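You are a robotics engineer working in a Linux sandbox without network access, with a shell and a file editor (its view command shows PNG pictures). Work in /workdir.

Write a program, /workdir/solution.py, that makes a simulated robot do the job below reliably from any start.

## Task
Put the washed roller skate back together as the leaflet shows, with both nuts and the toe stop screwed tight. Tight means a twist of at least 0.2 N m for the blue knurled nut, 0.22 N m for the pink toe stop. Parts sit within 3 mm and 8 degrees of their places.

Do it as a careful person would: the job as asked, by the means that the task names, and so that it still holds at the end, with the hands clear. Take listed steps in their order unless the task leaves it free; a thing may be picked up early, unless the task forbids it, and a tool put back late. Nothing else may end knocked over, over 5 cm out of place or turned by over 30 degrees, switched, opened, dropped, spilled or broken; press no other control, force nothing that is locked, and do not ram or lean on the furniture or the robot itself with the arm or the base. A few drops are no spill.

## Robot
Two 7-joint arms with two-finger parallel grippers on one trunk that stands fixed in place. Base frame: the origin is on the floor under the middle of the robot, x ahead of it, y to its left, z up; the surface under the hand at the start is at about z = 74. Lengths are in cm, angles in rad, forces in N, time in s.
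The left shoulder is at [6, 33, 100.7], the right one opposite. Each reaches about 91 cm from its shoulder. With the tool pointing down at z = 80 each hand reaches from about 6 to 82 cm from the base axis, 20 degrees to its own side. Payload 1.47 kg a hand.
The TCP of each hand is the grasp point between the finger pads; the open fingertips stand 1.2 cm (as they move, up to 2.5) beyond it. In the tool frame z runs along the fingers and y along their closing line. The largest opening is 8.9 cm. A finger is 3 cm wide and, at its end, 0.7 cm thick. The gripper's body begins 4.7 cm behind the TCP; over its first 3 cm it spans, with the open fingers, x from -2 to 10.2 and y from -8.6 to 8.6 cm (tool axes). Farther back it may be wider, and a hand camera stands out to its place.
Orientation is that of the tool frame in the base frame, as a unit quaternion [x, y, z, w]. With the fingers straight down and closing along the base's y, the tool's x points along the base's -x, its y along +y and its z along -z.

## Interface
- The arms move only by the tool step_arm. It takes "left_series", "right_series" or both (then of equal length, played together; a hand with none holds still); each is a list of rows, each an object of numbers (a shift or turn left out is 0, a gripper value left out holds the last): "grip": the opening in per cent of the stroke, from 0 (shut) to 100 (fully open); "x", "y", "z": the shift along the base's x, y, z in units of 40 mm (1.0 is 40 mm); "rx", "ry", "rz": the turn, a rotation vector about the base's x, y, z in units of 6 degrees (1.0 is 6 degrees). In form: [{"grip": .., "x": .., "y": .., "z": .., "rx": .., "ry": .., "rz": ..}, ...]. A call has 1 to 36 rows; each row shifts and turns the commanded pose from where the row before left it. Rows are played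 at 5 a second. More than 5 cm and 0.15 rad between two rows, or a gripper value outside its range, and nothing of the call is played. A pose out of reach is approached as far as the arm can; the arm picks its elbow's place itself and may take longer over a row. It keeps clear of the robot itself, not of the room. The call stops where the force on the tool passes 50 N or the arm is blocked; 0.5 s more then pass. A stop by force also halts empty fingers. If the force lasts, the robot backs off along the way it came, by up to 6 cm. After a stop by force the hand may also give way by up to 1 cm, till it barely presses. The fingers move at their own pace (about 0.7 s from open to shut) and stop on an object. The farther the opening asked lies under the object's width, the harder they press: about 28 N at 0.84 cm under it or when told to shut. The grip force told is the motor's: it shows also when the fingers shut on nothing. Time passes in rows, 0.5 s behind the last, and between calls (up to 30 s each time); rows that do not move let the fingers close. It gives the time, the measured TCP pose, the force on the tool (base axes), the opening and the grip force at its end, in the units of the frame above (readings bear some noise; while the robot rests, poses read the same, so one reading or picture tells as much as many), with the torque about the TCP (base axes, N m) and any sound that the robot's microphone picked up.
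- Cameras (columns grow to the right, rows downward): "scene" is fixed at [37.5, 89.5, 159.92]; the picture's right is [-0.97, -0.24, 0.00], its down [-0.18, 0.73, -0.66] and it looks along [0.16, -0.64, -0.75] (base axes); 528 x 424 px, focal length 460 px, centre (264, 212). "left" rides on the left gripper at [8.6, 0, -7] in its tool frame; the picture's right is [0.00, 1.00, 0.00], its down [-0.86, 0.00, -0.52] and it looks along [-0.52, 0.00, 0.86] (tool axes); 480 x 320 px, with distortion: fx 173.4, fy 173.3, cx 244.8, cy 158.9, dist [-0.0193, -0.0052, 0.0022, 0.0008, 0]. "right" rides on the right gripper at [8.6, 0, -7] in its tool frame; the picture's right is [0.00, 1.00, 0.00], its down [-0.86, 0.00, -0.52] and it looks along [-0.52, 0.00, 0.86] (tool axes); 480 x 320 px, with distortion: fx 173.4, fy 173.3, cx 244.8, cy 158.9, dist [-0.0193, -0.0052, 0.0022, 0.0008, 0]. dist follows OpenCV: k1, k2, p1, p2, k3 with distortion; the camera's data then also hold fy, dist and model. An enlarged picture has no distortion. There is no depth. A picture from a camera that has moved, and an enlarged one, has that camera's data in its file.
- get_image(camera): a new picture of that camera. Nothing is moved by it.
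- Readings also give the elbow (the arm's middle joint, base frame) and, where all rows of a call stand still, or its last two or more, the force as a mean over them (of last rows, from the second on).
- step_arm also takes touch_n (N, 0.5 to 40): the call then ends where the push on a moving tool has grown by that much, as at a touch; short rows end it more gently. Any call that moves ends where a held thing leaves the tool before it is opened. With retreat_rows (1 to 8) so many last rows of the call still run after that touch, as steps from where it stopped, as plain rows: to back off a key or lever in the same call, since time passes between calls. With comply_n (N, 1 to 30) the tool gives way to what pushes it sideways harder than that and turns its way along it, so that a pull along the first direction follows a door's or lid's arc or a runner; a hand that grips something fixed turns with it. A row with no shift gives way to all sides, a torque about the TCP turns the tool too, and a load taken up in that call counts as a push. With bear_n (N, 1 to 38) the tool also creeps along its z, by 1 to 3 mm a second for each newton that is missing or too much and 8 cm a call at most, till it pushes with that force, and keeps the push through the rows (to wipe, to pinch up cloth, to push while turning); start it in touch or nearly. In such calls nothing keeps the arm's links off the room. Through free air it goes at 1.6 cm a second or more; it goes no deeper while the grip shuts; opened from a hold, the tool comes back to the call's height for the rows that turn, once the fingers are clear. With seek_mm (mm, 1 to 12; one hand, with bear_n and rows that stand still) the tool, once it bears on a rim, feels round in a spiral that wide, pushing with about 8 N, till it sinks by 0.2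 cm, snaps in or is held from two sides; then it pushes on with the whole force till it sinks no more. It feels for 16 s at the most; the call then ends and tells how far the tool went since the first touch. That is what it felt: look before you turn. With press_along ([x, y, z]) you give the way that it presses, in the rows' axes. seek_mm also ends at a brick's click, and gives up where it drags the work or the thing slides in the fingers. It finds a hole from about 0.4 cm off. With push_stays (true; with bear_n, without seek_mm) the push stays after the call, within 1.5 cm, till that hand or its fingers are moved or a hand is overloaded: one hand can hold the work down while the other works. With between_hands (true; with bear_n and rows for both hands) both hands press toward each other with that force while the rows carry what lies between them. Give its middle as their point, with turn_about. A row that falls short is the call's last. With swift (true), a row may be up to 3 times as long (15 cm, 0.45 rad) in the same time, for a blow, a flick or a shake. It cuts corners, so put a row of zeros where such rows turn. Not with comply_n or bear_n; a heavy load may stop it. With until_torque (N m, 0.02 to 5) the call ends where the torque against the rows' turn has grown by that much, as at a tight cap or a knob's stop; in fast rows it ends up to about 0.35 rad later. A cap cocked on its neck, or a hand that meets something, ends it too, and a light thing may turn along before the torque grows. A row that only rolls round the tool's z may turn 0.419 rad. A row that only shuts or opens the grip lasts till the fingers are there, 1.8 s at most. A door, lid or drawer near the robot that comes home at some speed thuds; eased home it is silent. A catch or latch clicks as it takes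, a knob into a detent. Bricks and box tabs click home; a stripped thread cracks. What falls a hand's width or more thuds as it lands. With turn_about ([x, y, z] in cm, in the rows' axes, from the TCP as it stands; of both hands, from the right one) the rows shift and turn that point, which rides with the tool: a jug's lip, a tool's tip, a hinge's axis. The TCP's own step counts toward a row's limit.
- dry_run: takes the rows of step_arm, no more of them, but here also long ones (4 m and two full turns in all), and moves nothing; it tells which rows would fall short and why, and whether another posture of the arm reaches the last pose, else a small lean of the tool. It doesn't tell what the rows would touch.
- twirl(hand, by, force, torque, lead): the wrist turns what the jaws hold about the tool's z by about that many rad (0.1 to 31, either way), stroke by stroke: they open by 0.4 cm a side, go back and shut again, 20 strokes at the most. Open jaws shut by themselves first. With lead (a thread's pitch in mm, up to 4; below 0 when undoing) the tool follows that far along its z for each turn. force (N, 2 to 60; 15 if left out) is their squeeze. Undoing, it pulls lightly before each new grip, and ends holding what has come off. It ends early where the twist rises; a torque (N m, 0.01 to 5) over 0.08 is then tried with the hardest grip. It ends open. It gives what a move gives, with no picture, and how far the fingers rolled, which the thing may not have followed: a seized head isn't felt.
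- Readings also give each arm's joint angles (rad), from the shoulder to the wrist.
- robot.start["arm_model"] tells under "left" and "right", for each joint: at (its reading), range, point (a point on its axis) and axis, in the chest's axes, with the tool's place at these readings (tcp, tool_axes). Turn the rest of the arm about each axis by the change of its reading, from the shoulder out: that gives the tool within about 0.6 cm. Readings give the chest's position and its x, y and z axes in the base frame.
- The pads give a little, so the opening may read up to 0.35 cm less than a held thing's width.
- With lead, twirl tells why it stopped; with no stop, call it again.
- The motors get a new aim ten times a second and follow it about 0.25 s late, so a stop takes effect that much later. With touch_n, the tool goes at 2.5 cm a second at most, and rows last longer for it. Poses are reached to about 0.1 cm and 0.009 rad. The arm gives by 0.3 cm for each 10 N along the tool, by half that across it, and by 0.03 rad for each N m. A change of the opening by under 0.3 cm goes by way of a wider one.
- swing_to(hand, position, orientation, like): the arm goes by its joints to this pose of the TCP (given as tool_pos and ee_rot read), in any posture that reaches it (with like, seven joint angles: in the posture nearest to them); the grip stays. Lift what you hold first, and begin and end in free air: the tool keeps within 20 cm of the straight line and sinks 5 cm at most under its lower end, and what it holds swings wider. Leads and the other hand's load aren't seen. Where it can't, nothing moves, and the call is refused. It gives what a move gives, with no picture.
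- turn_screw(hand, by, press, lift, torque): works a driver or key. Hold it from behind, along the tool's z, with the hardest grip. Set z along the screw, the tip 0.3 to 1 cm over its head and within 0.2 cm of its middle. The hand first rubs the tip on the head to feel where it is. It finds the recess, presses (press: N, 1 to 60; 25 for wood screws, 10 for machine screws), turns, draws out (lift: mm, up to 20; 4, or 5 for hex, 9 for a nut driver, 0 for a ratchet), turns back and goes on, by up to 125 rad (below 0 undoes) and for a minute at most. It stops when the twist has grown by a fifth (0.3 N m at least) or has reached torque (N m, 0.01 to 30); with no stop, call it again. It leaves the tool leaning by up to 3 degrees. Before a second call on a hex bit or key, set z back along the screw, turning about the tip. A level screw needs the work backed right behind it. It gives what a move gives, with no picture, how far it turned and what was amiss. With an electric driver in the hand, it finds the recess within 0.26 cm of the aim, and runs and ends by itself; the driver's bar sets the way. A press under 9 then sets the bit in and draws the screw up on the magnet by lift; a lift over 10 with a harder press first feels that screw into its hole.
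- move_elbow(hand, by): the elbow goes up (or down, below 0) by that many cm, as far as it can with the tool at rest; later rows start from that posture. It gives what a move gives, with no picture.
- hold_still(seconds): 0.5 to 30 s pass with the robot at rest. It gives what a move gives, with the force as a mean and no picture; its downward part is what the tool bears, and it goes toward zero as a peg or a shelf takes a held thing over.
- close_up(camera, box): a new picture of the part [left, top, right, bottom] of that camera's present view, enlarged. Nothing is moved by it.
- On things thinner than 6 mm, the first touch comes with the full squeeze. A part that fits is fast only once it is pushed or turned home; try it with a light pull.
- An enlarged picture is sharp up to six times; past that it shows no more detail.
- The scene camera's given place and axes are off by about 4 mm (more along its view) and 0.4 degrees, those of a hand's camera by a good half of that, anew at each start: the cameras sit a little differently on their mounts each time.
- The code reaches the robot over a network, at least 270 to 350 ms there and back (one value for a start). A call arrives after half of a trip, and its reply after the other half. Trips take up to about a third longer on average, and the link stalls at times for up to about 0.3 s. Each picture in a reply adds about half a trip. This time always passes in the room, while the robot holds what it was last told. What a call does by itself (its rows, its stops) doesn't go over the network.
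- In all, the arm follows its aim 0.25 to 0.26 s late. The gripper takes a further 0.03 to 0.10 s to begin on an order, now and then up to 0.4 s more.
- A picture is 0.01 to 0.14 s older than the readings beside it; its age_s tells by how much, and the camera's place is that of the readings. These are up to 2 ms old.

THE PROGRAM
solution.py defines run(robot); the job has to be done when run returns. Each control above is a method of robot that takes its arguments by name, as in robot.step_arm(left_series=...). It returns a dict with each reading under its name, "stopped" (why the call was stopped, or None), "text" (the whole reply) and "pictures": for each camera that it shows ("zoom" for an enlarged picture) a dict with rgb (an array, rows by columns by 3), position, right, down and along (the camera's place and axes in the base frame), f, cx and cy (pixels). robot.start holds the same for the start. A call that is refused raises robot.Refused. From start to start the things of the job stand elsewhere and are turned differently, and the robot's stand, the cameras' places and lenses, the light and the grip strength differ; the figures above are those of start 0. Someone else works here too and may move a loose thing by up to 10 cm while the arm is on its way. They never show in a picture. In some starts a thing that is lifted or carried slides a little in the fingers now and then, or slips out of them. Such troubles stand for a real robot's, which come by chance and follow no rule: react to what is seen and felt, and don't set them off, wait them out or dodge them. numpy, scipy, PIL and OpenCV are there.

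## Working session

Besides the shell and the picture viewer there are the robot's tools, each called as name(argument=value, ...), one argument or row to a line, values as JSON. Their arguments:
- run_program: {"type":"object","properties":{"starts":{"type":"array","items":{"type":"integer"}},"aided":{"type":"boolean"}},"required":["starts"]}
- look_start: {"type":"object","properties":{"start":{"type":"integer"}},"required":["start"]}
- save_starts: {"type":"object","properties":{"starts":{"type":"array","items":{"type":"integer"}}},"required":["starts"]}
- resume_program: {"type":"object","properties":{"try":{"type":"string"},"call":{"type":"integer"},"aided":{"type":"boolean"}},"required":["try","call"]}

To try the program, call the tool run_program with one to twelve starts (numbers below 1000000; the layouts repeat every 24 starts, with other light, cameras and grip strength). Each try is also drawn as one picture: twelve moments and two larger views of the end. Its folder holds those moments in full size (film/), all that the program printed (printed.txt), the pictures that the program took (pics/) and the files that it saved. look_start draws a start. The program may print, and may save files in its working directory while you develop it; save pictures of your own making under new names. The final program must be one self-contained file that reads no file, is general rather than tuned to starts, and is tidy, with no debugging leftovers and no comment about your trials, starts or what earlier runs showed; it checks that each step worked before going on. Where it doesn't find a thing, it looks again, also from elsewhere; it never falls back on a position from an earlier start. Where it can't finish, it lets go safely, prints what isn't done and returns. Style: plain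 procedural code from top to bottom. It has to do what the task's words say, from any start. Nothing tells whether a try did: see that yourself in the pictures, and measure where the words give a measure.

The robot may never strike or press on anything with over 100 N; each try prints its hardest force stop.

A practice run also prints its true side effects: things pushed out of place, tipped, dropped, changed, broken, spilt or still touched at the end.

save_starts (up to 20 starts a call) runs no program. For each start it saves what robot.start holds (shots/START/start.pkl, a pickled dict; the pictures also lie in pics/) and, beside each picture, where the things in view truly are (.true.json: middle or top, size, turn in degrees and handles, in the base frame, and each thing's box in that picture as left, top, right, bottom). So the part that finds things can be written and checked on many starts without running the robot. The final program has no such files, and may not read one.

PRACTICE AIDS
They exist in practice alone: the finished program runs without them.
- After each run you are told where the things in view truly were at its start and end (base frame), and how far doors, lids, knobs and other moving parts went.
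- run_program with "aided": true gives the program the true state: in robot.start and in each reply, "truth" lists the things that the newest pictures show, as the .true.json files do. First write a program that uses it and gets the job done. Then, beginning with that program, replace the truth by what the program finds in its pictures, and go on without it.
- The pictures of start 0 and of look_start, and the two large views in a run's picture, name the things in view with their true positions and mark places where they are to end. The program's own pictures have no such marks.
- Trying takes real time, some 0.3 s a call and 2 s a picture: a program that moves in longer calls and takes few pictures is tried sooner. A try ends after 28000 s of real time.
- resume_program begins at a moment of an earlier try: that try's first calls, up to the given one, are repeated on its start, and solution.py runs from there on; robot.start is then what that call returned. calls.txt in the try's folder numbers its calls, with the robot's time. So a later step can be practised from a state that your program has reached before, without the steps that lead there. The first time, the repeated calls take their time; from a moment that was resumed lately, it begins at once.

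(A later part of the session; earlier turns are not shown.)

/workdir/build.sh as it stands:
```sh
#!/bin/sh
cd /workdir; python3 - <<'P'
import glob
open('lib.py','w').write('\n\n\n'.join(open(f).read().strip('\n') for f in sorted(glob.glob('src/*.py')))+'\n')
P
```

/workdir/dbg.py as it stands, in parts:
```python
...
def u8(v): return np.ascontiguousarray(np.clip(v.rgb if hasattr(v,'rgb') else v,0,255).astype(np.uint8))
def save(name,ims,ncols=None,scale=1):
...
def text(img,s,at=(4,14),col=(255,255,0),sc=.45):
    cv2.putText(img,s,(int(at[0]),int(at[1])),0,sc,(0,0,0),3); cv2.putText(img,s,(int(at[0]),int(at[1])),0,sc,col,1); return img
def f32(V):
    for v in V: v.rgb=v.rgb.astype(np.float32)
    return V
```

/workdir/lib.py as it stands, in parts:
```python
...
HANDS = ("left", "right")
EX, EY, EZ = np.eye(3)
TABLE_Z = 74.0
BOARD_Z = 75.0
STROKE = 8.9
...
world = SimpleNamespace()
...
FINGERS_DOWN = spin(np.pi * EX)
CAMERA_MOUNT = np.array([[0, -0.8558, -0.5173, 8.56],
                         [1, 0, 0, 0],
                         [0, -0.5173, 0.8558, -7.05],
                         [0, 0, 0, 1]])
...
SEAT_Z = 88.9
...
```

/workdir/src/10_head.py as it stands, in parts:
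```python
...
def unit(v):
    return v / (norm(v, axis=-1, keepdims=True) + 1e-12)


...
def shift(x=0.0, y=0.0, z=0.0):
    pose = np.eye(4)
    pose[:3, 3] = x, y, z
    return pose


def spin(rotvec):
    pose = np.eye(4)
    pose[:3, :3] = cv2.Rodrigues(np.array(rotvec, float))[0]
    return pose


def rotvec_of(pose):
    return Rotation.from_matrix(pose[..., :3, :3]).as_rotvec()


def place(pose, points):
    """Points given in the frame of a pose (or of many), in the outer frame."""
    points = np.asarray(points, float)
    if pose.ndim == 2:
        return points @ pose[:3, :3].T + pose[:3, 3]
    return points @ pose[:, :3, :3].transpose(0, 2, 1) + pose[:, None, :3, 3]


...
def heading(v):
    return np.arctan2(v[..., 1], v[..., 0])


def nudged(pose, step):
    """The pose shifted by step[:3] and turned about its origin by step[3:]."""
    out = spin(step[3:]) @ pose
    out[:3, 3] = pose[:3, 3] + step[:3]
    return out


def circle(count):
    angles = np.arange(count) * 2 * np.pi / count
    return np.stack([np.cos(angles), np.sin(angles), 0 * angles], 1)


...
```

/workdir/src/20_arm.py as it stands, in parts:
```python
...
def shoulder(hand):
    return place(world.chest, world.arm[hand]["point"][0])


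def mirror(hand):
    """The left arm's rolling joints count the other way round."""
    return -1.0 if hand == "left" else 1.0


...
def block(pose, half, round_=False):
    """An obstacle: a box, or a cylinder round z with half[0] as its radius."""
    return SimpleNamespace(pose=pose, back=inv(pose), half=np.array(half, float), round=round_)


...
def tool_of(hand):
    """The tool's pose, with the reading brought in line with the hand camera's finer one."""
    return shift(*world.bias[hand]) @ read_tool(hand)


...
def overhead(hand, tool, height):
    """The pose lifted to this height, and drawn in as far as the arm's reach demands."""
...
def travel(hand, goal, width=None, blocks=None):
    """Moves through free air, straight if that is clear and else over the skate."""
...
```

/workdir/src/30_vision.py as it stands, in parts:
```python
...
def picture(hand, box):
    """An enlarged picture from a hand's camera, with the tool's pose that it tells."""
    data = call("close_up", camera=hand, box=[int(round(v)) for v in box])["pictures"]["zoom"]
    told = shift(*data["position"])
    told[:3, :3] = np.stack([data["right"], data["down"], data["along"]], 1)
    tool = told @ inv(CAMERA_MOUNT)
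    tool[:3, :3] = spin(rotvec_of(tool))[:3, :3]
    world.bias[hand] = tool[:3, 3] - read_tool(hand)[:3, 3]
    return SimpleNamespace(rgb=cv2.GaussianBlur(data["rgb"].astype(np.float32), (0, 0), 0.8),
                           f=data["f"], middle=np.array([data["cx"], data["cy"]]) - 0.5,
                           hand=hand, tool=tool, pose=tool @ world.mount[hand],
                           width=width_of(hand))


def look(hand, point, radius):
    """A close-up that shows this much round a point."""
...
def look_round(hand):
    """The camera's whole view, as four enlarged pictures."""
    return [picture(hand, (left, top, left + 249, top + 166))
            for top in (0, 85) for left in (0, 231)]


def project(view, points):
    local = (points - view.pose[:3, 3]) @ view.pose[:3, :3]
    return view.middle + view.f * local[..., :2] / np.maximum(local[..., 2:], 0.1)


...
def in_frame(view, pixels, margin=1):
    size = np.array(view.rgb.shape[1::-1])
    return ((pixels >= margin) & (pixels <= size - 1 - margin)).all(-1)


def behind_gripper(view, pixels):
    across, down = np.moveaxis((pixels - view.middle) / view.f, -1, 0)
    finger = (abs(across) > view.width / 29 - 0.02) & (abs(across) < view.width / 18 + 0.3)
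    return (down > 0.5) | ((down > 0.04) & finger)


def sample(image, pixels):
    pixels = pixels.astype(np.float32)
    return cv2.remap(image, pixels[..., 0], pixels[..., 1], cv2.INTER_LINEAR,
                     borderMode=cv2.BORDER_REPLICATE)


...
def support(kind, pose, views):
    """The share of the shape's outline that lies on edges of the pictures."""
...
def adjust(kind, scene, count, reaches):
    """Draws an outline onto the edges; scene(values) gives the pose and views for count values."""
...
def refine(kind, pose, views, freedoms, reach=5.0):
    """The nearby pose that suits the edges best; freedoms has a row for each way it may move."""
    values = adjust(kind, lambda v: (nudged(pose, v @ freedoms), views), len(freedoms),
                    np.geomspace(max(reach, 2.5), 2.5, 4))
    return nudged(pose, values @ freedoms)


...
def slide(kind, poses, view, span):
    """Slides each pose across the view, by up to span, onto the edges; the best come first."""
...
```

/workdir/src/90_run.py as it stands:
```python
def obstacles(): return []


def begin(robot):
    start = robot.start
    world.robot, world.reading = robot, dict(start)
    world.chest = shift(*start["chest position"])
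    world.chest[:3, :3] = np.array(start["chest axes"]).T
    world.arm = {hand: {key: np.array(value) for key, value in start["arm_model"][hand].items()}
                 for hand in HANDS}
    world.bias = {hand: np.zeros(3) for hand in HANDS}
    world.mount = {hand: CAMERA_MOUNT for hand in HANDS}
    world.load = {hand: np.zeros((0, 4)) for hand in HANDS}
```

View /workdir/v/a.png

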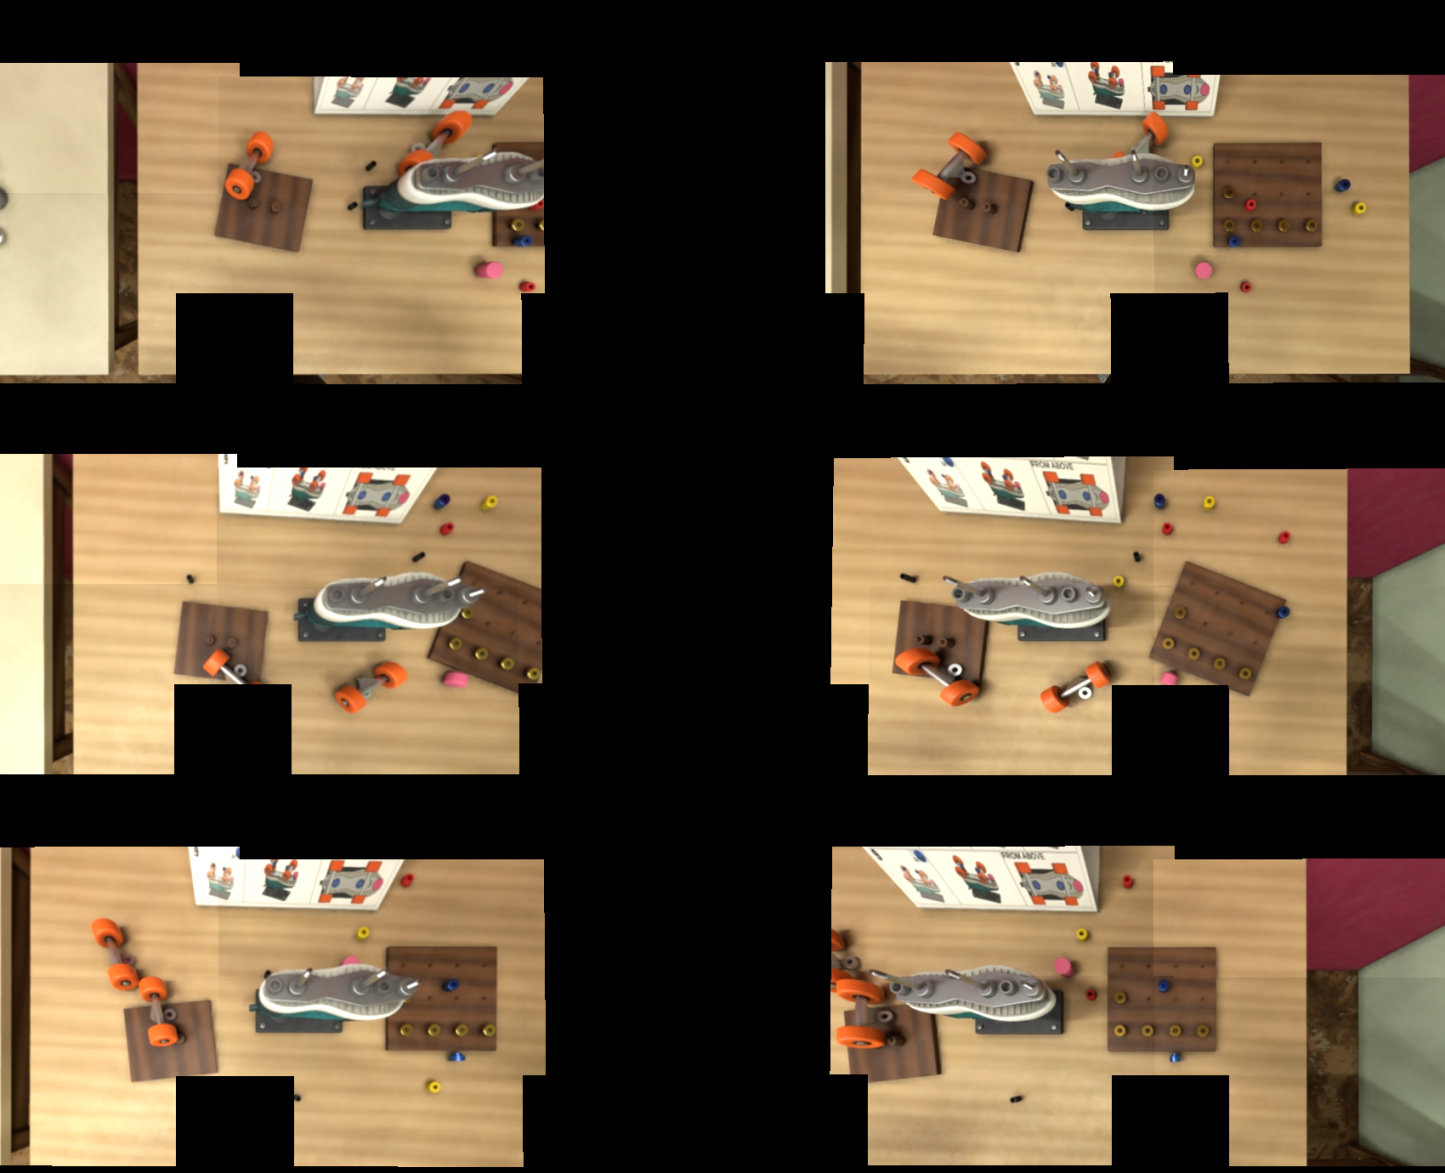

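```bash
cd /workdir && python3 - <<'E'
from dbg import *
ims=[]
for s in range(24):
    d=pickle.load(open(f'shots/{s}/start.pkl','rb'))
    ims.append(text(np.ascontiguousarray(d['pictures']['scene']['rgb']),str(s),(4,34),sc=1.2))
save('a.png',ims,6,0.52)
E
```

```text
(no output)
```

View /workdir/v/a.png

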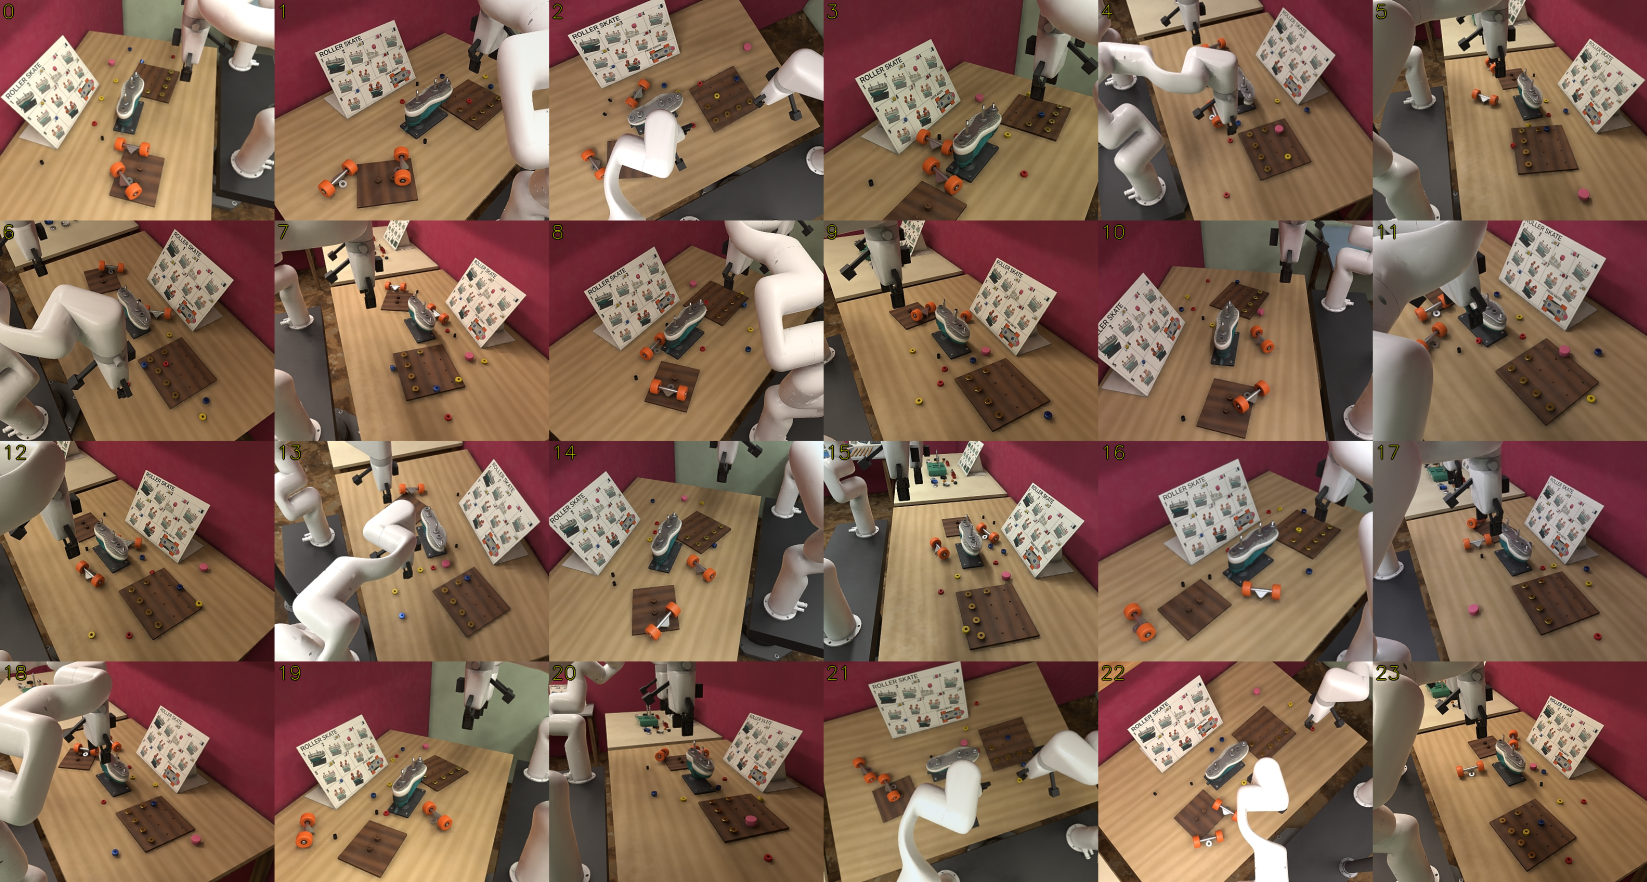

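```bash
cd /workdir && cat > src/40_survey.py <<'E'
# ---------------------------------------------------------------- the table from above

MAP_STEP = 0.2
MAP = np.stack(np.meshgrid(np.arange(14, 114, MAP_STEP), np.arange(-90, 90, MAP_STEP)), -1)
WOOD = np.array([170.0, 138.0, 97.0], np.float32)


def colour_masks(rgb):
    """Sorts the pixels of a white-balanced picture by colour."""
    hue, rich, bright = cv2.split(cv2.cvtColor(rgb, cv2.COLOR_RGB2HSV))
    hue = np.where(hue > 300, hue - 360, hue)
    brown = (hue > 0) & (hue < 48) & (rich > 0.25) & (rich < 0.66)
    wood = brown & (hue + bright / 12 > 38)
    return {"wood": wood,
            "board": brown & ~wood & (bright > 35),
            "pale": (rich < 0.24) & (bright > 85)}


def plan_view(views, z):
    """The pictures of one station laid flat at this height; black where they show nothing."""
    points = np.dstack([MAP, np.full(MAP.shape[:2], z)])
    flat = np.zeros(points.shape, np.float32)
    for view in views:
        pixels = project(view, points)
        seen = in_frame(view, pixels) & ~behind_gripper(view, pixels)
        flat[seen] = sample(view.rgb, pixels)[seen]
    return flat


def largest_patch(mask, gap):
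    """The largest patch of a map, once thin bridges are cut and narrow gaps are filled."""
    mask = cv2.morphologyEx(mask.astype(np.uint8), cv2.MORPH_OPEN, np.ones((3, 3)))
    mask = cv2.morphologyEx(mask, cv2.MORPH_CLOSE, np.ones((gap, gap)))
    _, labels, stats, _ = cv2.connectedComponentsWithStats(mask)
    stats[0, cv2.CC_STAT_AREA] = 0
    return (labels == stats[:, cv2.CC_STAT_AREA].argmax()) & (mask > 0)


def best_rectangle(inner, outer, size, z):
    """Pose and merit of the rectangle that is lined with inner and bordered by outer."""
    def summed(image, grow):
        return cv2.boxFilter(image, -1, [int((s + grow) / MAP_STEP) | 1 for s in size],
                             normalize=False)

    def at_angle(angle):
        warp = cv2.getRotationMatrix2D((inner.shape[1] / 2, inner.shape[0] / 2), angle, 1)
        warp[0, 2] += (inner.shape[0] - inner.shape[1]) / 2
        image = cv2.warpAffine(np.float32(inner) - np.float32(outer), warp, (len(inner),) * 2)
        merit = 2.2 * summed(image, 0) - summed(image, -3) - summed(image, 3)
        _, top, _, cell = cv2.minMaxLoc(merit)
        x, y = MAP[0, 0] + MAP_STEP * cv2.invertAffineTransform(warp) @ [*cell, 1]
        full = (6 * sum(size) + 0.2 * np.prod(size)) / MAP_STEP ** 2
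        return top / full, angle, shift(x, y, z) @ spin(np.radians(angle) * EZ)

    rough = max(at_angle(angle)[:2] for angle in range(0, 180, 5))[1]
    finer = [at_angle(rough + quarter + change)
             for quarter in (0, 90) for change in np.arange(-3, 3.1, 0.5)]
    merit, _, pose = max(finer, key=lambda entry: entry[0])
    return pose, merit
E
./build.sh; cat > t1.py <<'E'
from dbg import *
ims=[]
for s in (0,6,10,21):
    V,T=pickle.load(open(f'runs/010_start{s}/views.pkl','rb')); f32(V)
    S=[V[4*k:4*k+4] for k in range(4)]
    for k in (0,2):
        m=plan_view(S[k],74)
        sel=(m.sum(2)>0)&(abs(MAP[...,0]-57)<27)&(abs(MAP[...,1])<45)
        g=WOOD/np.median(m[sel],0)
        for v in S[k]+S[k+1]: v.rgb*=g
    t=time.time()
    F=[plan_view(v,75) for v in S]; M=[colour_masks(f) for f in F]
    n=np.maximum(1,sum(f.any(2)*1. for f in F))
    wood,board,pale=[sum(m[k]*1. for m in M)/n for k in ('wood','board','pale')]
    b1=best_rectangle(board,wood,(25,24),75); b2=best_rectangle(board,wood,(20,17),75)
    H=[colour_masks(plan_view(v,87.5)) for v in S]
    sk=best_rectangle(np.mean([m['pale'] for m in H],0),np.mean([m['wood']|m['board'] for m in H],0),(26,8.5),SEAT_Z)
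    for p,m in (b1,b2,sk): print(s,p[:3,3],np.degrees(heading(p[:3,0])).round(1),round(m,2))
    print(time.time()-t)
    im=u8(np.dstack([board,wood,pale])*255)
    for (p,m),sz in zip((b1,b2),((25,24),(20,17))):
        c=place(p,np.array([[1,1,0],[1,-1,0],[-1,-1,0],[-1,1,0]])*[sz[0]/2,sz[1]/2,0])
        cv2.polylines(im,[np.int32(np.round((c[:,:2]-MAP[0,0])/MAP_STEP))],True,(255,255,255))
    ims.append(im.transpose(1,0,2)[::-1,::-1])
save('a.png',ims,2,0.8)
E
python3 t1.py
```

```text
0 [52.15 -5.59 75.  ] 84.0 0.82
0 [47.04 48.5  75.  ] 89.0 0.58
0 [57.47 18.24 88.9 ] 93.5 0.33
1.888885498046875
6 [ 66.  -42.6  75. ] 90.0 0.79
6 [62.94 22.87 75.  ] 78.5 0.77
6 [ 62.48 -13.1   88.9 ] 93.0 0.29
1.7583115100860596
10 [ 55.96 -30.98  75.  ] 69.0 0.79
10 [52.89 32.6  75.  ] 83.0 0.68
10 [57.46  3.12 88.9 ] 92.5 0.37
1.788414716720581
21 [ 60.8 -18.2  75. ] 90.0 0.79
21 [50.9  44.27 75.  ] 96.0 0.68
21 [57.25 12.52 88.9 ] 92.5 0.33
1.9867193698883057
```

View /workdir/v/a.png

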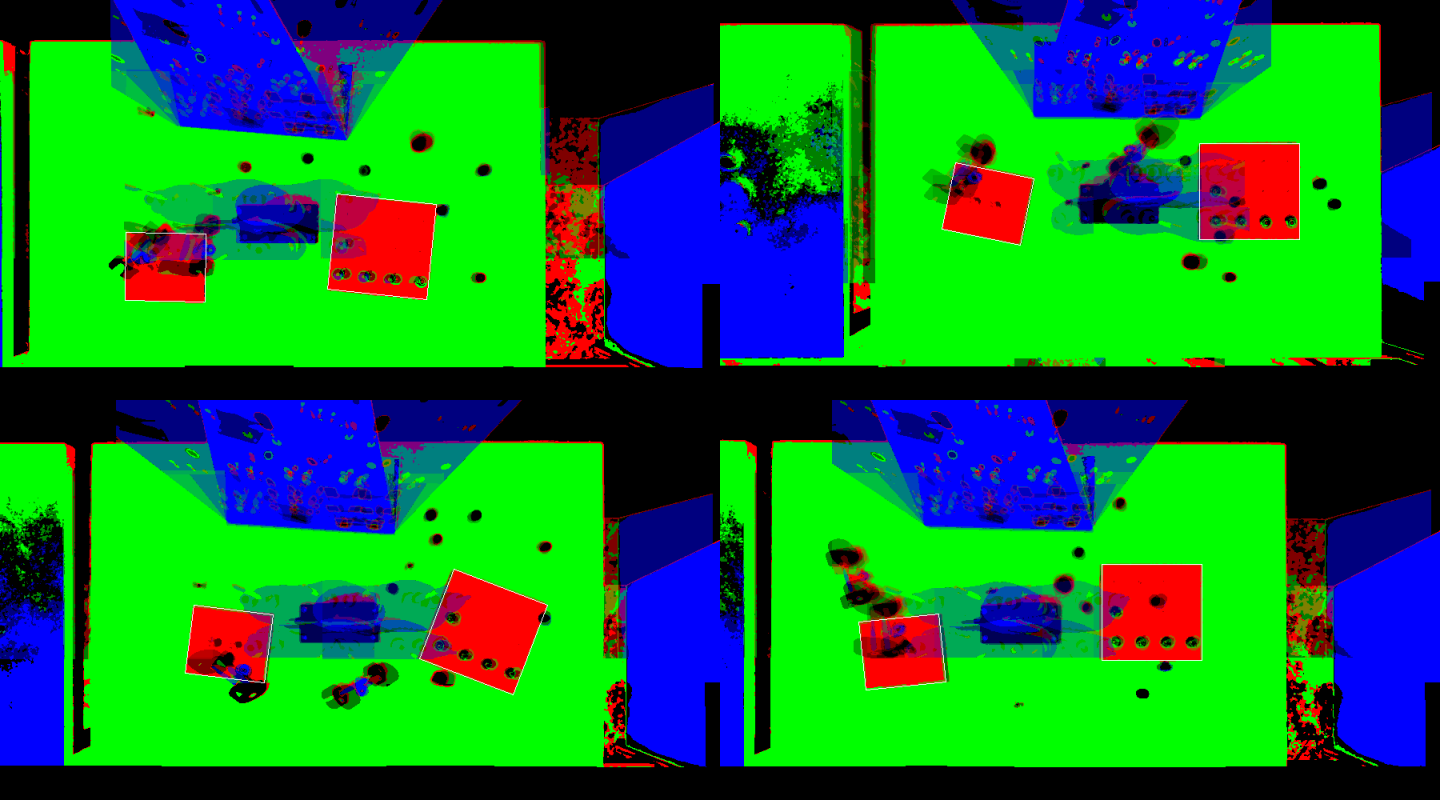

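```bash
cd /workdir && cat >> src/40_survey.py <<'E'


def shares(stations, z):
    """For each colour, a map of the share of stations that see it at this height."""
    flats = [plan_view(views, z) for views in stations]
    count = np.maximum(1, np.sum([flat.any(2) for flat in flats], 0))
    masks = [colour_masks(flat) for flat in flats]
    return {key: np.sum([mask[key] for mask in masks], 0) / count for key in masks[0]}


def inside(item, points, margin=0.0):
    """Which points lie over a block, or within margin of it."""
    local = (points[..., :2] - item.pose[:2, 3]) @ item.pose[:2, :2]
    return (abs(local) < item.half[:2] + margin).all(-1)


def find_leaflet(pale):
    """The leaflet as a slanted block, from its lower edge on the table."""
    patch = largest_patch((pale > 0.85) & inside(world.table, MAP, -3)
                          & (norm(MAP - world.skate[:2, 3], axis=-1) > 14), 7)
    rows = np.flatnonzero(patch.any(1))
    front = MAP[rows, patch[rows].argmax(1)]
    if len(front) < 100:
        return None
    along, point = cv2.fitLine(np.float32(front), cv2.DIST_L1, 0, 0.01, 0.01).reshape(2, 2)
    back = np.array([along[1], -along[0]]) * np.sign(along[1])
    edge = front[abs((front - point) @ back) < 0.8]
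    foot = shift(*(edge[0] + edge[-1]) / 2, TABLE_Z) @ spin(heading(back) * EZ)
    return block(foot @ spin(LEAFLET_LEAN * EY) @ shift(1.6, 0, LEAFLET_SIZE[1] / 2),
                 (2, LEAFLET_SIZE[0] / 2 + 0.3, LEAFLET_SIZE[1] / 2))


def find_furniture(stations):
    """Finds the table, the skate (roughly), the two boards and the leaflet; says if it did."""
    low, high = shares(stations, (TABLE_Z + BOARD_Z) / 2), shares(stations, SEAT_Z - 1.4)
    top = MAP[largest_patch(low["wood"] > 0.7, 1)]
    if len(top) < 1000:
        return False
    middle, size, angle = cv2.minAreaRect(np.float32(top))
    world.table = block(shift(*middle, TABLE_Z) @ spin(np.radians(angle) * EZ),
                        (size[0] / 2, size[1] / 2, 0))
    on_table = inside(world.table, MAP, -1)
    world.skate, merit = best_rectangle(high["pale"] * on_table, high["wood"] + high["board"],
                                        (26, 8.5), SEAT_Z)
    level = shares(stations, BOARD_Z)
    dark, merits, world.boards = level["board"] * on_table, [merit], []
    for size in ((25, 24), (20, 17)):
        pose, merit = best_rectangle(dark, level["wood"], size, BOARD_Z - 0.5)
        world.boards.append(block(pose, (size[0] / 2, size[1] / 2, 0.5)))
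        dark = dark * ~inside(world.boards[-1], MAP, 1)
        merits.append(merit)
    world.leaflet = find_leaflet(low["pale"])
    return min(merits) > 0.15 and world.leaflet is not None
E
sed -i 's/^WOOD = .*/&\nLEAFLET_SIZE, LEAFLET_LEAN = (42.0, 31.0), 0.5/' src/40_survey.py; ./build.sh; cat > t1.py <<'E'
from dbg import *
def load(s,run='010'):
    V,T=pickle.load(open(f'runs/{run}_start{s}/views.pkl','rb')); f32(V)
    S=[V[4*k:4*k+4] for k in range(4)]
    for k in (0,2):
        m=plan_view(S[k],74)
        sel=(m.sum(2)>0)&(abs(MAP[...,0]-57)<27)&(abs(MAP[...,1])<45)
        g=WOOD/np.median(m[sel],0)
        for v in S[k]+S[k+1]: v.rgb*=g
    return S,T
ims=[]
for s in (0,6,10,21):
    S,T=load(s)
    print(find_furniture(S),world.table.pose[:3,3],world.table.half,world.leaflet.pose[:3,3])
    d=pickle.load(open(f'shots/{s}/start.pkl','rb'))['pictures']['scene']
    P=shift(*d['position']); P[:3,:3]=np.stack([d['right'],d['down'],d['along']],1)
    v=SimpleNamespace(rgb=d['rgb'],f=d['f'],middle=np.array([d['cx'],d['cy']]),pose=P)
    L=world.leaflet
    c=place(L.pose,np.array([[-1,1,1],[-1,1,-1],[-1,-1,-1],[-1,-1,1]])*(L.half-[.4,.3,0]))
    for w in (v,S[3][0]):
        im=u8(w); cv2.polylines(im,[np.int32(project(w,c))],True,(0,255,0)); ims.append(im)
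save('a.png',ims,4,0.75)
E
python3 t1.py
```

```text
True [62.9 21.5 74. ] [68.3 40.9  0. ] [91.83 25.6  86.84]
True [65.   6.8 74. ] [83. 43.  0.] [95.54 -8.18 86.84]
True [62.7 11.3 74. ] [78.5 40.7  0. ] [91.01 11.69 86.84]
True [62.78 17.71 74.  ] [72.19 40.86  0.  ] [93.21 20.96 86.84]
```

View /workdir/v/a.png

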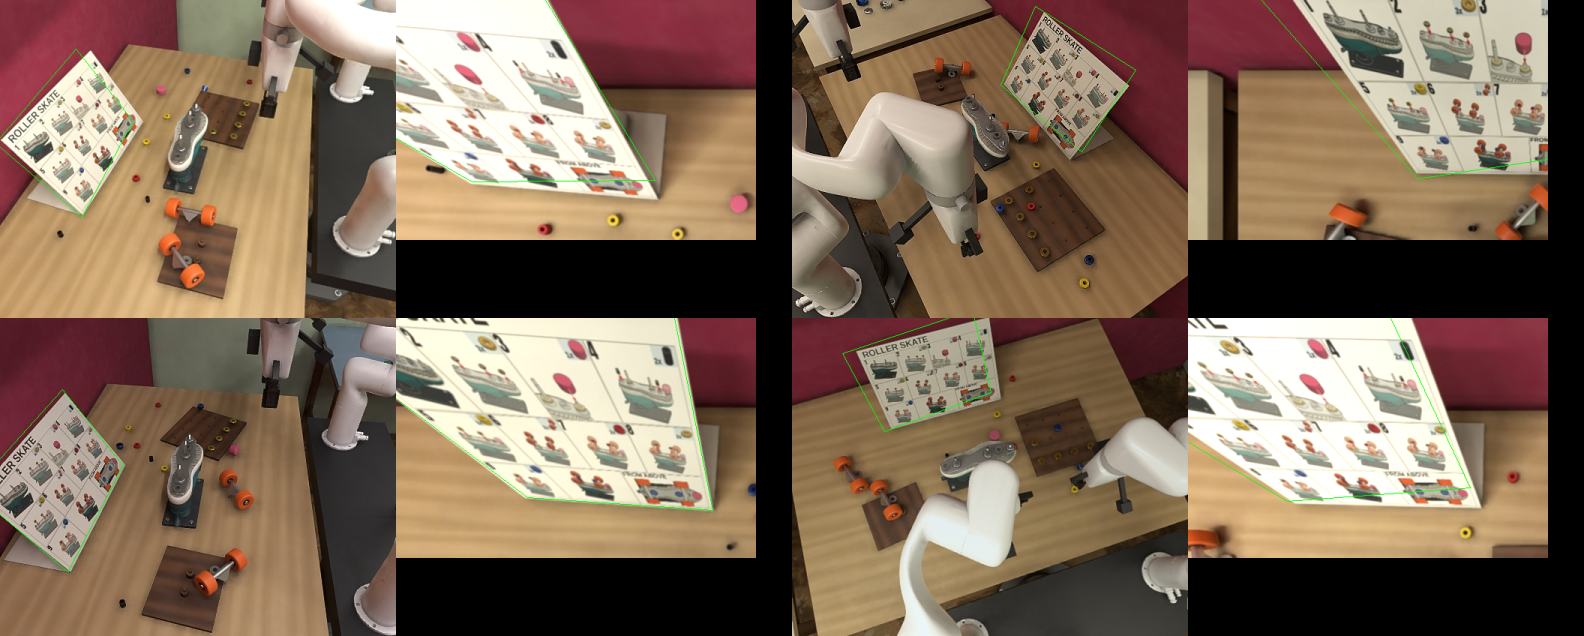

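```bash
cd /workdir && python3 - <<'E'
s=open('src/40_survey.py').read()
s=s.replace('''    along, point = cv2.fitLine(np.float32(front), cv2.DIST_L1, 0, 0.01, 0.01).reshape(2, 2)
    back = np.array([along[1], -along[0]]) * np.sign(along[1])
    edge = front[abs((front - point) @ back) < 0.8]
    foot = shift(*(edge[0] + edge[-1]) / 2, TABLE_Z) @ spin(heading(back) * EZ)
''','''    best = 0
    for back in circle(720)[np.arange(-90, 91), :2]:
        depth = front @ back
        votes = np.exp(-((depth - depth[:, None]) / 0.3) ** 2).sum(1)
        if votes.max() > best:
            best, edge = votes.max(), front[abs(depth - depth[votes.argmax()]) < 0.8]
            foot = shift(*(edge[0] + edge[-1]) / 2, TABLE_Z) @ spin(heading(back) * EZ)
            foot = foot @ shift(depth[votes.argmax()] - foot[:2, 3] @ back)
''')
s=s.replace('''    top = MAP[largest_patch(low["wood"] > 0.7, 1)]
    if len(top) < 1000:
        return False
    middle, size, angle = cv2.minAreaRect(np.float32(top))
    world.table = block(shift(*middle, TABLE_Z) @ spin(np.radians(angle) * EZ),
                        (size[0] / 2, size[1] / 2, 0))
''','''    world.table = block(best_rectangle(low["wood"], 1 - low["wood"], (128, 81), TABLE_Z)[0],
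                        (64, 40.5, 0))
''')
s=s.replace('(42.0, 31.0), 0.5','(42.0, 30.0), 0.48').replace('shift(1.6, 0, LEAFLET','shift(1.9, 0, LEAFLET')
s+='''

def camera_pose(point, distance, yaw, slant=0.0):
    """The tool's pose that points its camera at a point; at no slant the camera looks down."""
    return (shift(*point) @ spin(yaw * EZ) @ spin(slant * EY) @ shift(z=distance)
            @ spin(-0.5437 * EY) @ FINGERS_DOWN @ shift(*-CAMERA_MOUNT[:3, 3]))


def park(hand):
    side = -mirror(hand)
    goal = shift(27, 55 * side, 112) @ spin(0.8 * side * EZ) @ FINGERS_DOWN
    if norm(tool_of(hand)[:3, 3] - goal[:3, 3]) > 3:
        travel(hand, goal)


def other(hand):
    return HANDS[hand == "left"]


def balance_colours(hand):
    """Takes the camera's colour cast from the table's wood."""
    flat = plan_view([picture(hand, (0, 0, 480, 320))], TABLE_Z)
    wood = flat.any(2) & (abs(MAP - [55, 0]) < [25, 45]).all(2)
    world.tint[hand] = world.tint[hand] * WOOD / np.median(flat[wood], 0)


def tour(spots):
    """Takes the whole view from above each spot, with the camera of the nearer hand."""
    stations = []
    for x, y in spots:
        hand = HANDS[int(y < 0)]
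        park(other(hand))
        travel(hand, camera_pose((x, y, TABLE_Z), 46, 0), 0)
        if (world.tint[hand] == 1).all():
            balance_colours(hand)
        stations.append(look_round(hand))
    return stations


def fit_skate(views, skate, mount):
    """The skate's pose and the camera's place on the hand that suit these views best."""
    def varied(values):
        moved = mount @ shift(*values[:3]) @ spin(values[3:6] / 10)
        return nudged(skate, np.r_[values[6:8], 0, 0, 0, values[8] / 10]), moved

    def scene(values):
        pose, moved = varied(values)
        for view in views:
            view.pose = view.tool @ moved
        return pose, views

    values = adjust("skate", scene, 9, [24, 18, 14, 10, 8, 6, 4, 3, 3])
    scene(values)
    return varied(values)


def calibrate(hand):
    """Looks at the skate from all round, to learn its pose and where the camera truly sits."""
    park(other(hand))
    towards = unit(world.skate[:3, 3] - shoulder(hand))
    middle = world.skate[:3, 3] - 4 * towards * [1, 1, 0]
    travel(hand, camera_pose(middle, 26, heading(towards)), STROKE)
    view = look(hand, world.skate[:3, 3], 13)
    guesses = [world.skate @ spin((half + change) * EZ) @ shift(-1.5)
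               for half in (0, np.pi) for change in np.linspace(-0.12, 0.12, 13)]
    level = np.eye(6)[[0, 1, 5]] * [[1], [1], [0.1]]
    skate = max((refine("skate", pose, [view], level) for pose in slide("skate", guesses, view, 2.5)[:4]),
                key=lambda pose: support("skate", pose, [view]))
    views = []
    for yaw in heading(towards) + np.array([-2.1, -0.7, 0.7, 2.1]):
        tool = shift(*place(skate, [3, 0, 12])) @ spin(yaw * EZ) @ FINGERS_DOWN
        travel(hand, overhead(hand, tool, 0))
        views += [look(hand, place(skate, [x, 0, 1.5]), 4.5) for x in (-6.5, 6.5, 11)]
    skate, mount = fit_skate(views + [view], skate, world.mount[hand])
    if support("skate", skate, views) < 0.2:
        return False
    world.skate = world.skate_for[hand] = skate
    world.mount[hand] = mount
    return True
'''
open('src/40_survey.py','w').write(s)
s=open('src/30_vision.py').read()
s=s.replace('''    return SimpleNamespace(rgb=cv2.GaussianBlur(data["rgb"].astype(np.float32), (0, 0), 0.8),
                           f=''','''    rgb = cv2.GaussianBlur(data["rgb"] * world.tint[hand], (0, 0), 0.8)
    return SimpleNamespace(rgb=rgb, f=''')
open('src/30_vision.py','w').write(s)
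s=open('src/90_run.py').read()
s+='''    world.tint = {hand: np.ones(3, np.float32) for hand in HANDS}
    world.skate_for = {}
'''
s=s.replace("def obstacles(): return []","def obstacles(): return [block(shift(60,0,84),(10,40,10))]")
open('src/90_run.py','w').write(s)
E
./build.sh; python3 t1.py; python3 - <<'E'
from dbg import *
for s in range(24):
    d=pickle.load(open(f'/workdir/shots/{s}/start.pkl','rb'))
    print(s,d['left_tool_pos'],d['right_tool_pos'],d['chest position'][2],end=' | ' if s%2==0 else '\n')
E
cat > solution.py <<'E'
import sys; sys.path.insert(0,'/workdir')
from dbg import *
LOG=[]
_p=lib.picture
def pic(h,b):
    v=_p(h,b); LOG.append(v); return v
lib.picture=pic
def run(robot):
    begin(robot); out={}
    S=tour([(45,30),(72,23),(45,-20),(72,-17)]); out['stations']=S
    ok=find_furniture(S)
    for hand in HANDS[::-1]:
        n=len(LOG); r=calibrate(hand); out['cal'+hand]=LOG[n:]
        D=inv(CAMERA_MOUNT)@world.mount[hand]
        print(hand,ok,r,world.skate[:2,3],np.degrees(heading(world.skate[:3,0])).round(2),round(support('skate',world.skate,LOG[n+1:]),2),world.mount[hand][:3,3]-CAMERA_MOUNT[:3,3],rotvec_of(D)*100)
    for v in LOG: v.rgb=v.rgb.astype(np.float16)
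    out['world']={k:v for k,v in vars(world).items() if k not in('robot','reading')}
    pickle.dump(out,open('data.pkl','wb'))
E
```

```text
True [62.4 19.  74. ] [64.  40.5  0. ] [90.3  31.26 86.43]
True [ 62.6 -12.   74. ] [64.  40.5  0. ] [93.49 -9.67 86.43]
True [62.6  3.  74. ] [64.  40.5  0. ] [90.66 11.71 86.43]
True [62.6 13.  74. ] [64.  40.5  0. ] [91.   24.98 86.43]
0 [36.41, 28.59, 113.39] [37.56, -11.09, 107.02] 100.7 | 1 [36.08, 15.23, 114.78] [36.52, -14.17, 114.23] 100.7
2 [39.62, 23.91, 108.74] [37.0, -12.84, 110.99] 100.71 | 3 [37.79, 26.71, 110.35] [37.65, -10.73, 111.01] 100.7
4 [39.11, 2.05, 116.87] [38.94, -34.75, 107.02] 100.68 | 5 [39.57, 24.01, 110.1] [37.83, -10.08, 114.59] 100.71
6 [31.84, -3.69, 117.98] [35.89, -48.83, 110.56] 100.7 | 7 [38.05, 9.33, 107.63] [36.02, -15.34, 110.62] 100.69
8 [37.47, 11.47, 117.0] [35.93, -15.57, 117.58] 100.69 | 9 [39.68, 23.85, 111.07] [31.72, -4.5, 113.77] 100.71
10 [37.89, 9.84, 117.4] [34.55, -18.38, 112.77] 100.72 | 11 [34.18, 19.15, 114.29] [37.26, -12.09, 114.51] 100.71
12 [37.37, 11.71, 111.58] [34.0, -19.44, 114.8] 100.71 | 13 [36.69, 13.74, 115.09] [35.87, -15.73, 108.87] 100.7
14 [35.92, 15.53, 117.27] [38.18, -8.68, 108.53] 100.68 | 15 [38.16, 8.81, 111.4] [33.49, -20.29, 117.47] 100.7
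16 [31.44, 23.33, 115.19] [38.77, -5.61, 107.88] 100.7 | 17 [38.8, 25.25, 112.17] [37.64, -10.79, 111.88] 100.7
18 [50.28, 38.5, 107.4] [38.21, -8.52, 115.33] 100.68 | 19 [34.54, 18.46, 117.85] [36.69, -13.66, 111.12] 100.69
20 [46.15, 18.63, 107.58] [41.79, -19.89, 109.0] 100.7 | 21 [36.08, 15.27, 114.06] [37.19, -12.24, 108.11] 100.72
22 [35.91, 15.64, 112.58] [44.07, -25.32, 109.13] 100.7 | 23 [38.14, 8.94, 114.52] [35.68, -16.14, 115.31] 100.71
```

run_program(
  starts=[0,6],
  aided=true,
)

```text
start 0: the program ran to its end; ended at 91 s after 61 calls; force stops 0; side effects: none; picture: runs/011_start0/film.png
truly, at the start (base frame, cm): brass washer middle [45.4, 4.1, 76.0], turned -96.0 degrees; brass washer middle [44.7, -2.1, 76.0], turned -96.0 degrees; brass washer middle [44.1, -8.3, 76.0], turned -96.0 degrees; brass washer middle [43.5, -14.4, 76.0], turned -96.0 degrees; brass washer middle [52.8, 3.3, 76.0], turned -96.0 degrees; pivot cup middle [85.4, 52.1, 74.9], turned -104.0 degrees; yellow barrel cushion middle [74.2, 12.6, 74.6], turned -125.0 degrees; red cone cushion middle [44.4, -30.5, 74.5], turned 171.0 degrees; wheeled truck middle [50.6, 52.6, 77.6], turned 47.0 degrees; pivot cup middle [65.9, 35.4, 74.9], turned -145.0 degrees; yellow barrel cushion middle [71.2, -1.6, 74.6], turned -52.0 degrees; red cone cushion middle [72.2, 28.3, 74.5], turned 139.0 degrees; wheeled truck middle [51.7, 37.9, 77.0], turned 80.0 degrees; blue knurled nut middle [71.2, -31.1, 74.9], turned -73.0 degrees; blue knurled nut middle [61.2, -20.6, 75.2], turned 141.0 degrees; pink toe stop middle [77.8, -15.2, 75.4], turned -79.0 degrees
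truly, at the end (base frame, cm): brass washer middle [45.4, 4.1, 76.0], turned -96.0 degrees; brass washer middle [44.7, -2.1, 76.0], turned -96.0 degrees; brass washer middle [44.1, -8.3, 76.0], turned -96.0 degrees; brass washer middle [43.5, -14.4, 76.0], turned -96.0 degrees; brass washer middle [52.8, 3.3, 76.0], turned -96.0 degrees; pivot cup middle [85.4, 52.1, 74.9], turned -104.0 degrees; yellow barrel cushion middle [74.2, 12.6, 74.6], turned -125.0 degrees; red cone cushion middle [44.4, -30.5, 74.5], turned 171.0 degrees; wheeled truck middle [50.6, 52.6, 77.6], turned 47.0 degrees; pivot cup middle [65.9, 35.4, 74.9], turned -145.0 degrees; yellow barrel cushion middle [71.2, -1.6, 74.6], turned -52.0 degrees; red cone cushion middle [72.2, 28.3, 74.5], turned 139.0 degrees; wheeled truck middle [51.7, 37.9, 77.0], turned 80.0 degrees; blue knurled nut middle [71.2, -31.1, 74.9], turned -73.0 degrees; blue knurled nut middle [61.2, -20.6, 75.2], turned 141.0 degrees; pink toe stop middle [77.8, -15.2, 75.4], turned -79.0 degrees
right True False [41.8 77.2] 0.0 0.0 [0. 0. 0.] [-0.  0.  0.]
left True False [41.8 77.2] 0.0 0.01 [0. 0. 0.] [-0.  0.  0.]

start 6: the program ran to its end; ended at 87 s after 61 calls; force stops 0; side effects: none; picture: runs/011_start6/film.png
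truly, at the start (base frame, cm): brass washer middle [58.5, -33.7, 76.0], turned -90.0 degrees; brass washer middle [58.5, -39.9, 76.0], turned -90.0 degrees; brass washer middle [58.5, -46.1, 76.0], turned -90.0 degrees; brass washer middle [58.5, -52.3, 76.0], turned -90.0 degrees; brass washer middle [66.0, -33.7, 76.0], turned -90.0 degrees; yellow barrel cushion middle [62.9, -64.3, 74.6], turned 53.0 degrees; red cone cushion middle [44.5, -38.0, 74.5], turned 71.0 degrees; wheeled truck middle [70.4, 26.6, 77.6], turned 60.0 degrees; yellow barrel cushion middle [73.8, -26.6, 74.6], turned 177.0 degrees; red cone cushion middle [63.3, -38.7, 75.5], turned -88.0 degrees; wheeled truck middle [75.5, -13.3, 76.6], turned -134.0 degrees; blue knurled nut middle [67.9, -60.1, 74.9], turned 41.0 degrees; blue knurled nut middle [54.8, -34.7, 75.9], turned 88.0 degrees; pink toe stop middle [48.4, -27.8, 75.4], turned -155.0 degrees
truly, at the end (base frame, cm): brass washer middle [58.5, -33.7, 76.0], turned -90.0 degrees; brass washer middle [58.5, -39.9, 76.0], turned -90.0 degrees; brass washer middle [58.5, -46.1, 76.0], turned -90.0 degrees; brass washer middle [58.5, -52.3, 76.0], turned -90.0 degrees; brass washer middle [66.0, -33.7, 76.0], turned -90.0 degrees; yellow barrel cushion middle [62.9, -64.3, 74.6], turned 53.0 degrees; red cone cushion middle [44.5, -38.0, 74.5], turned 71.0 degrees; wheeled truck middle [70.4, 26.6, 77.6], turned 60.0 degrees; yellow barrel cushion middle [73.8, -26.6, 74.6], turned 177.0 degrees; red cone cushion middle [63.3, -38.7, 75.5], turned -88.0 degrees; wheeled truck middle [75.5, -13.3, 76.6], turned -134.0 degrees; blue knurled nut middle [67.9, -60.1, 74.9], turned 41.0 degrees; blue knurled nut middle [54.8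, -34.7, 75.9], turned 88.0 degrees; pink toe stop middle [48.4, -27.8, 75.4], turned -155.0 degrees; parts board middle [66.0, -43.0, 75.1], turned -90.0 degrees
right True False [ 52.4 -64.4] 0.0 0.02 [0. 0. 0.] [-0.  0.  0.]
left True True [ 52.32 -63.61] 175.08 0.55 [-0.72  0.4   0.27] [ 1.38 -2.75 -4.02]
```

```bash
cd /workdir && cat >> dbg.py <<'E'
def loadrun(d):
    D=pickle.load(open(f'/workdir/runs/{d}/data.pkl','rb'))
    def fix(o):
        if isinstance(o,(list,tuple)): [fix(i) for i in o]
        elif isinstance(o,dict): [fix(i) for i in o.values()]
        elif hasattr(o,'rgb'): o.rgb=o.rgb.astype(np.float32)
    fix(D); vars(world).update(D['world']); return D
def top(im): return np.ascontiguousarray(u8(im).swapaxes(0,1)[::-1,::-1])
E
python3 - <<'E'
from dbg import *
ims=[]
for s in (0,6):
    D=loadrun(f'011_start{s}')
    h=shares(D['stations'],87.5)
    ims.append(top(np.dstack([h['board'],h['wood'],h['pale']])*255))
    ims.append(top(plan_view(D['stations'][0 if s==0 else 2],87.5)))
    print(world.table.pose[:3,3],world.tint)
save('a.png',ims+[np.hstack([v.rgb for v in D['calleft'][k:k+2]])[:,:900] for k in (0,5)],2,0.7)
E
```

```text
[62.8 19.  74. ] {'left': array([1.07, 1.06, 1.08], dtype=float32), 'right': array([1.03, 1.06, 1.08], dtype=float32)}
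[ 63.  -11.8  74. ] {'left': array([1.17, 1.24, 1.3 ], dtype=float32), 'right': array([1.25, 1.29, 1.28], dtype=float32)}
```

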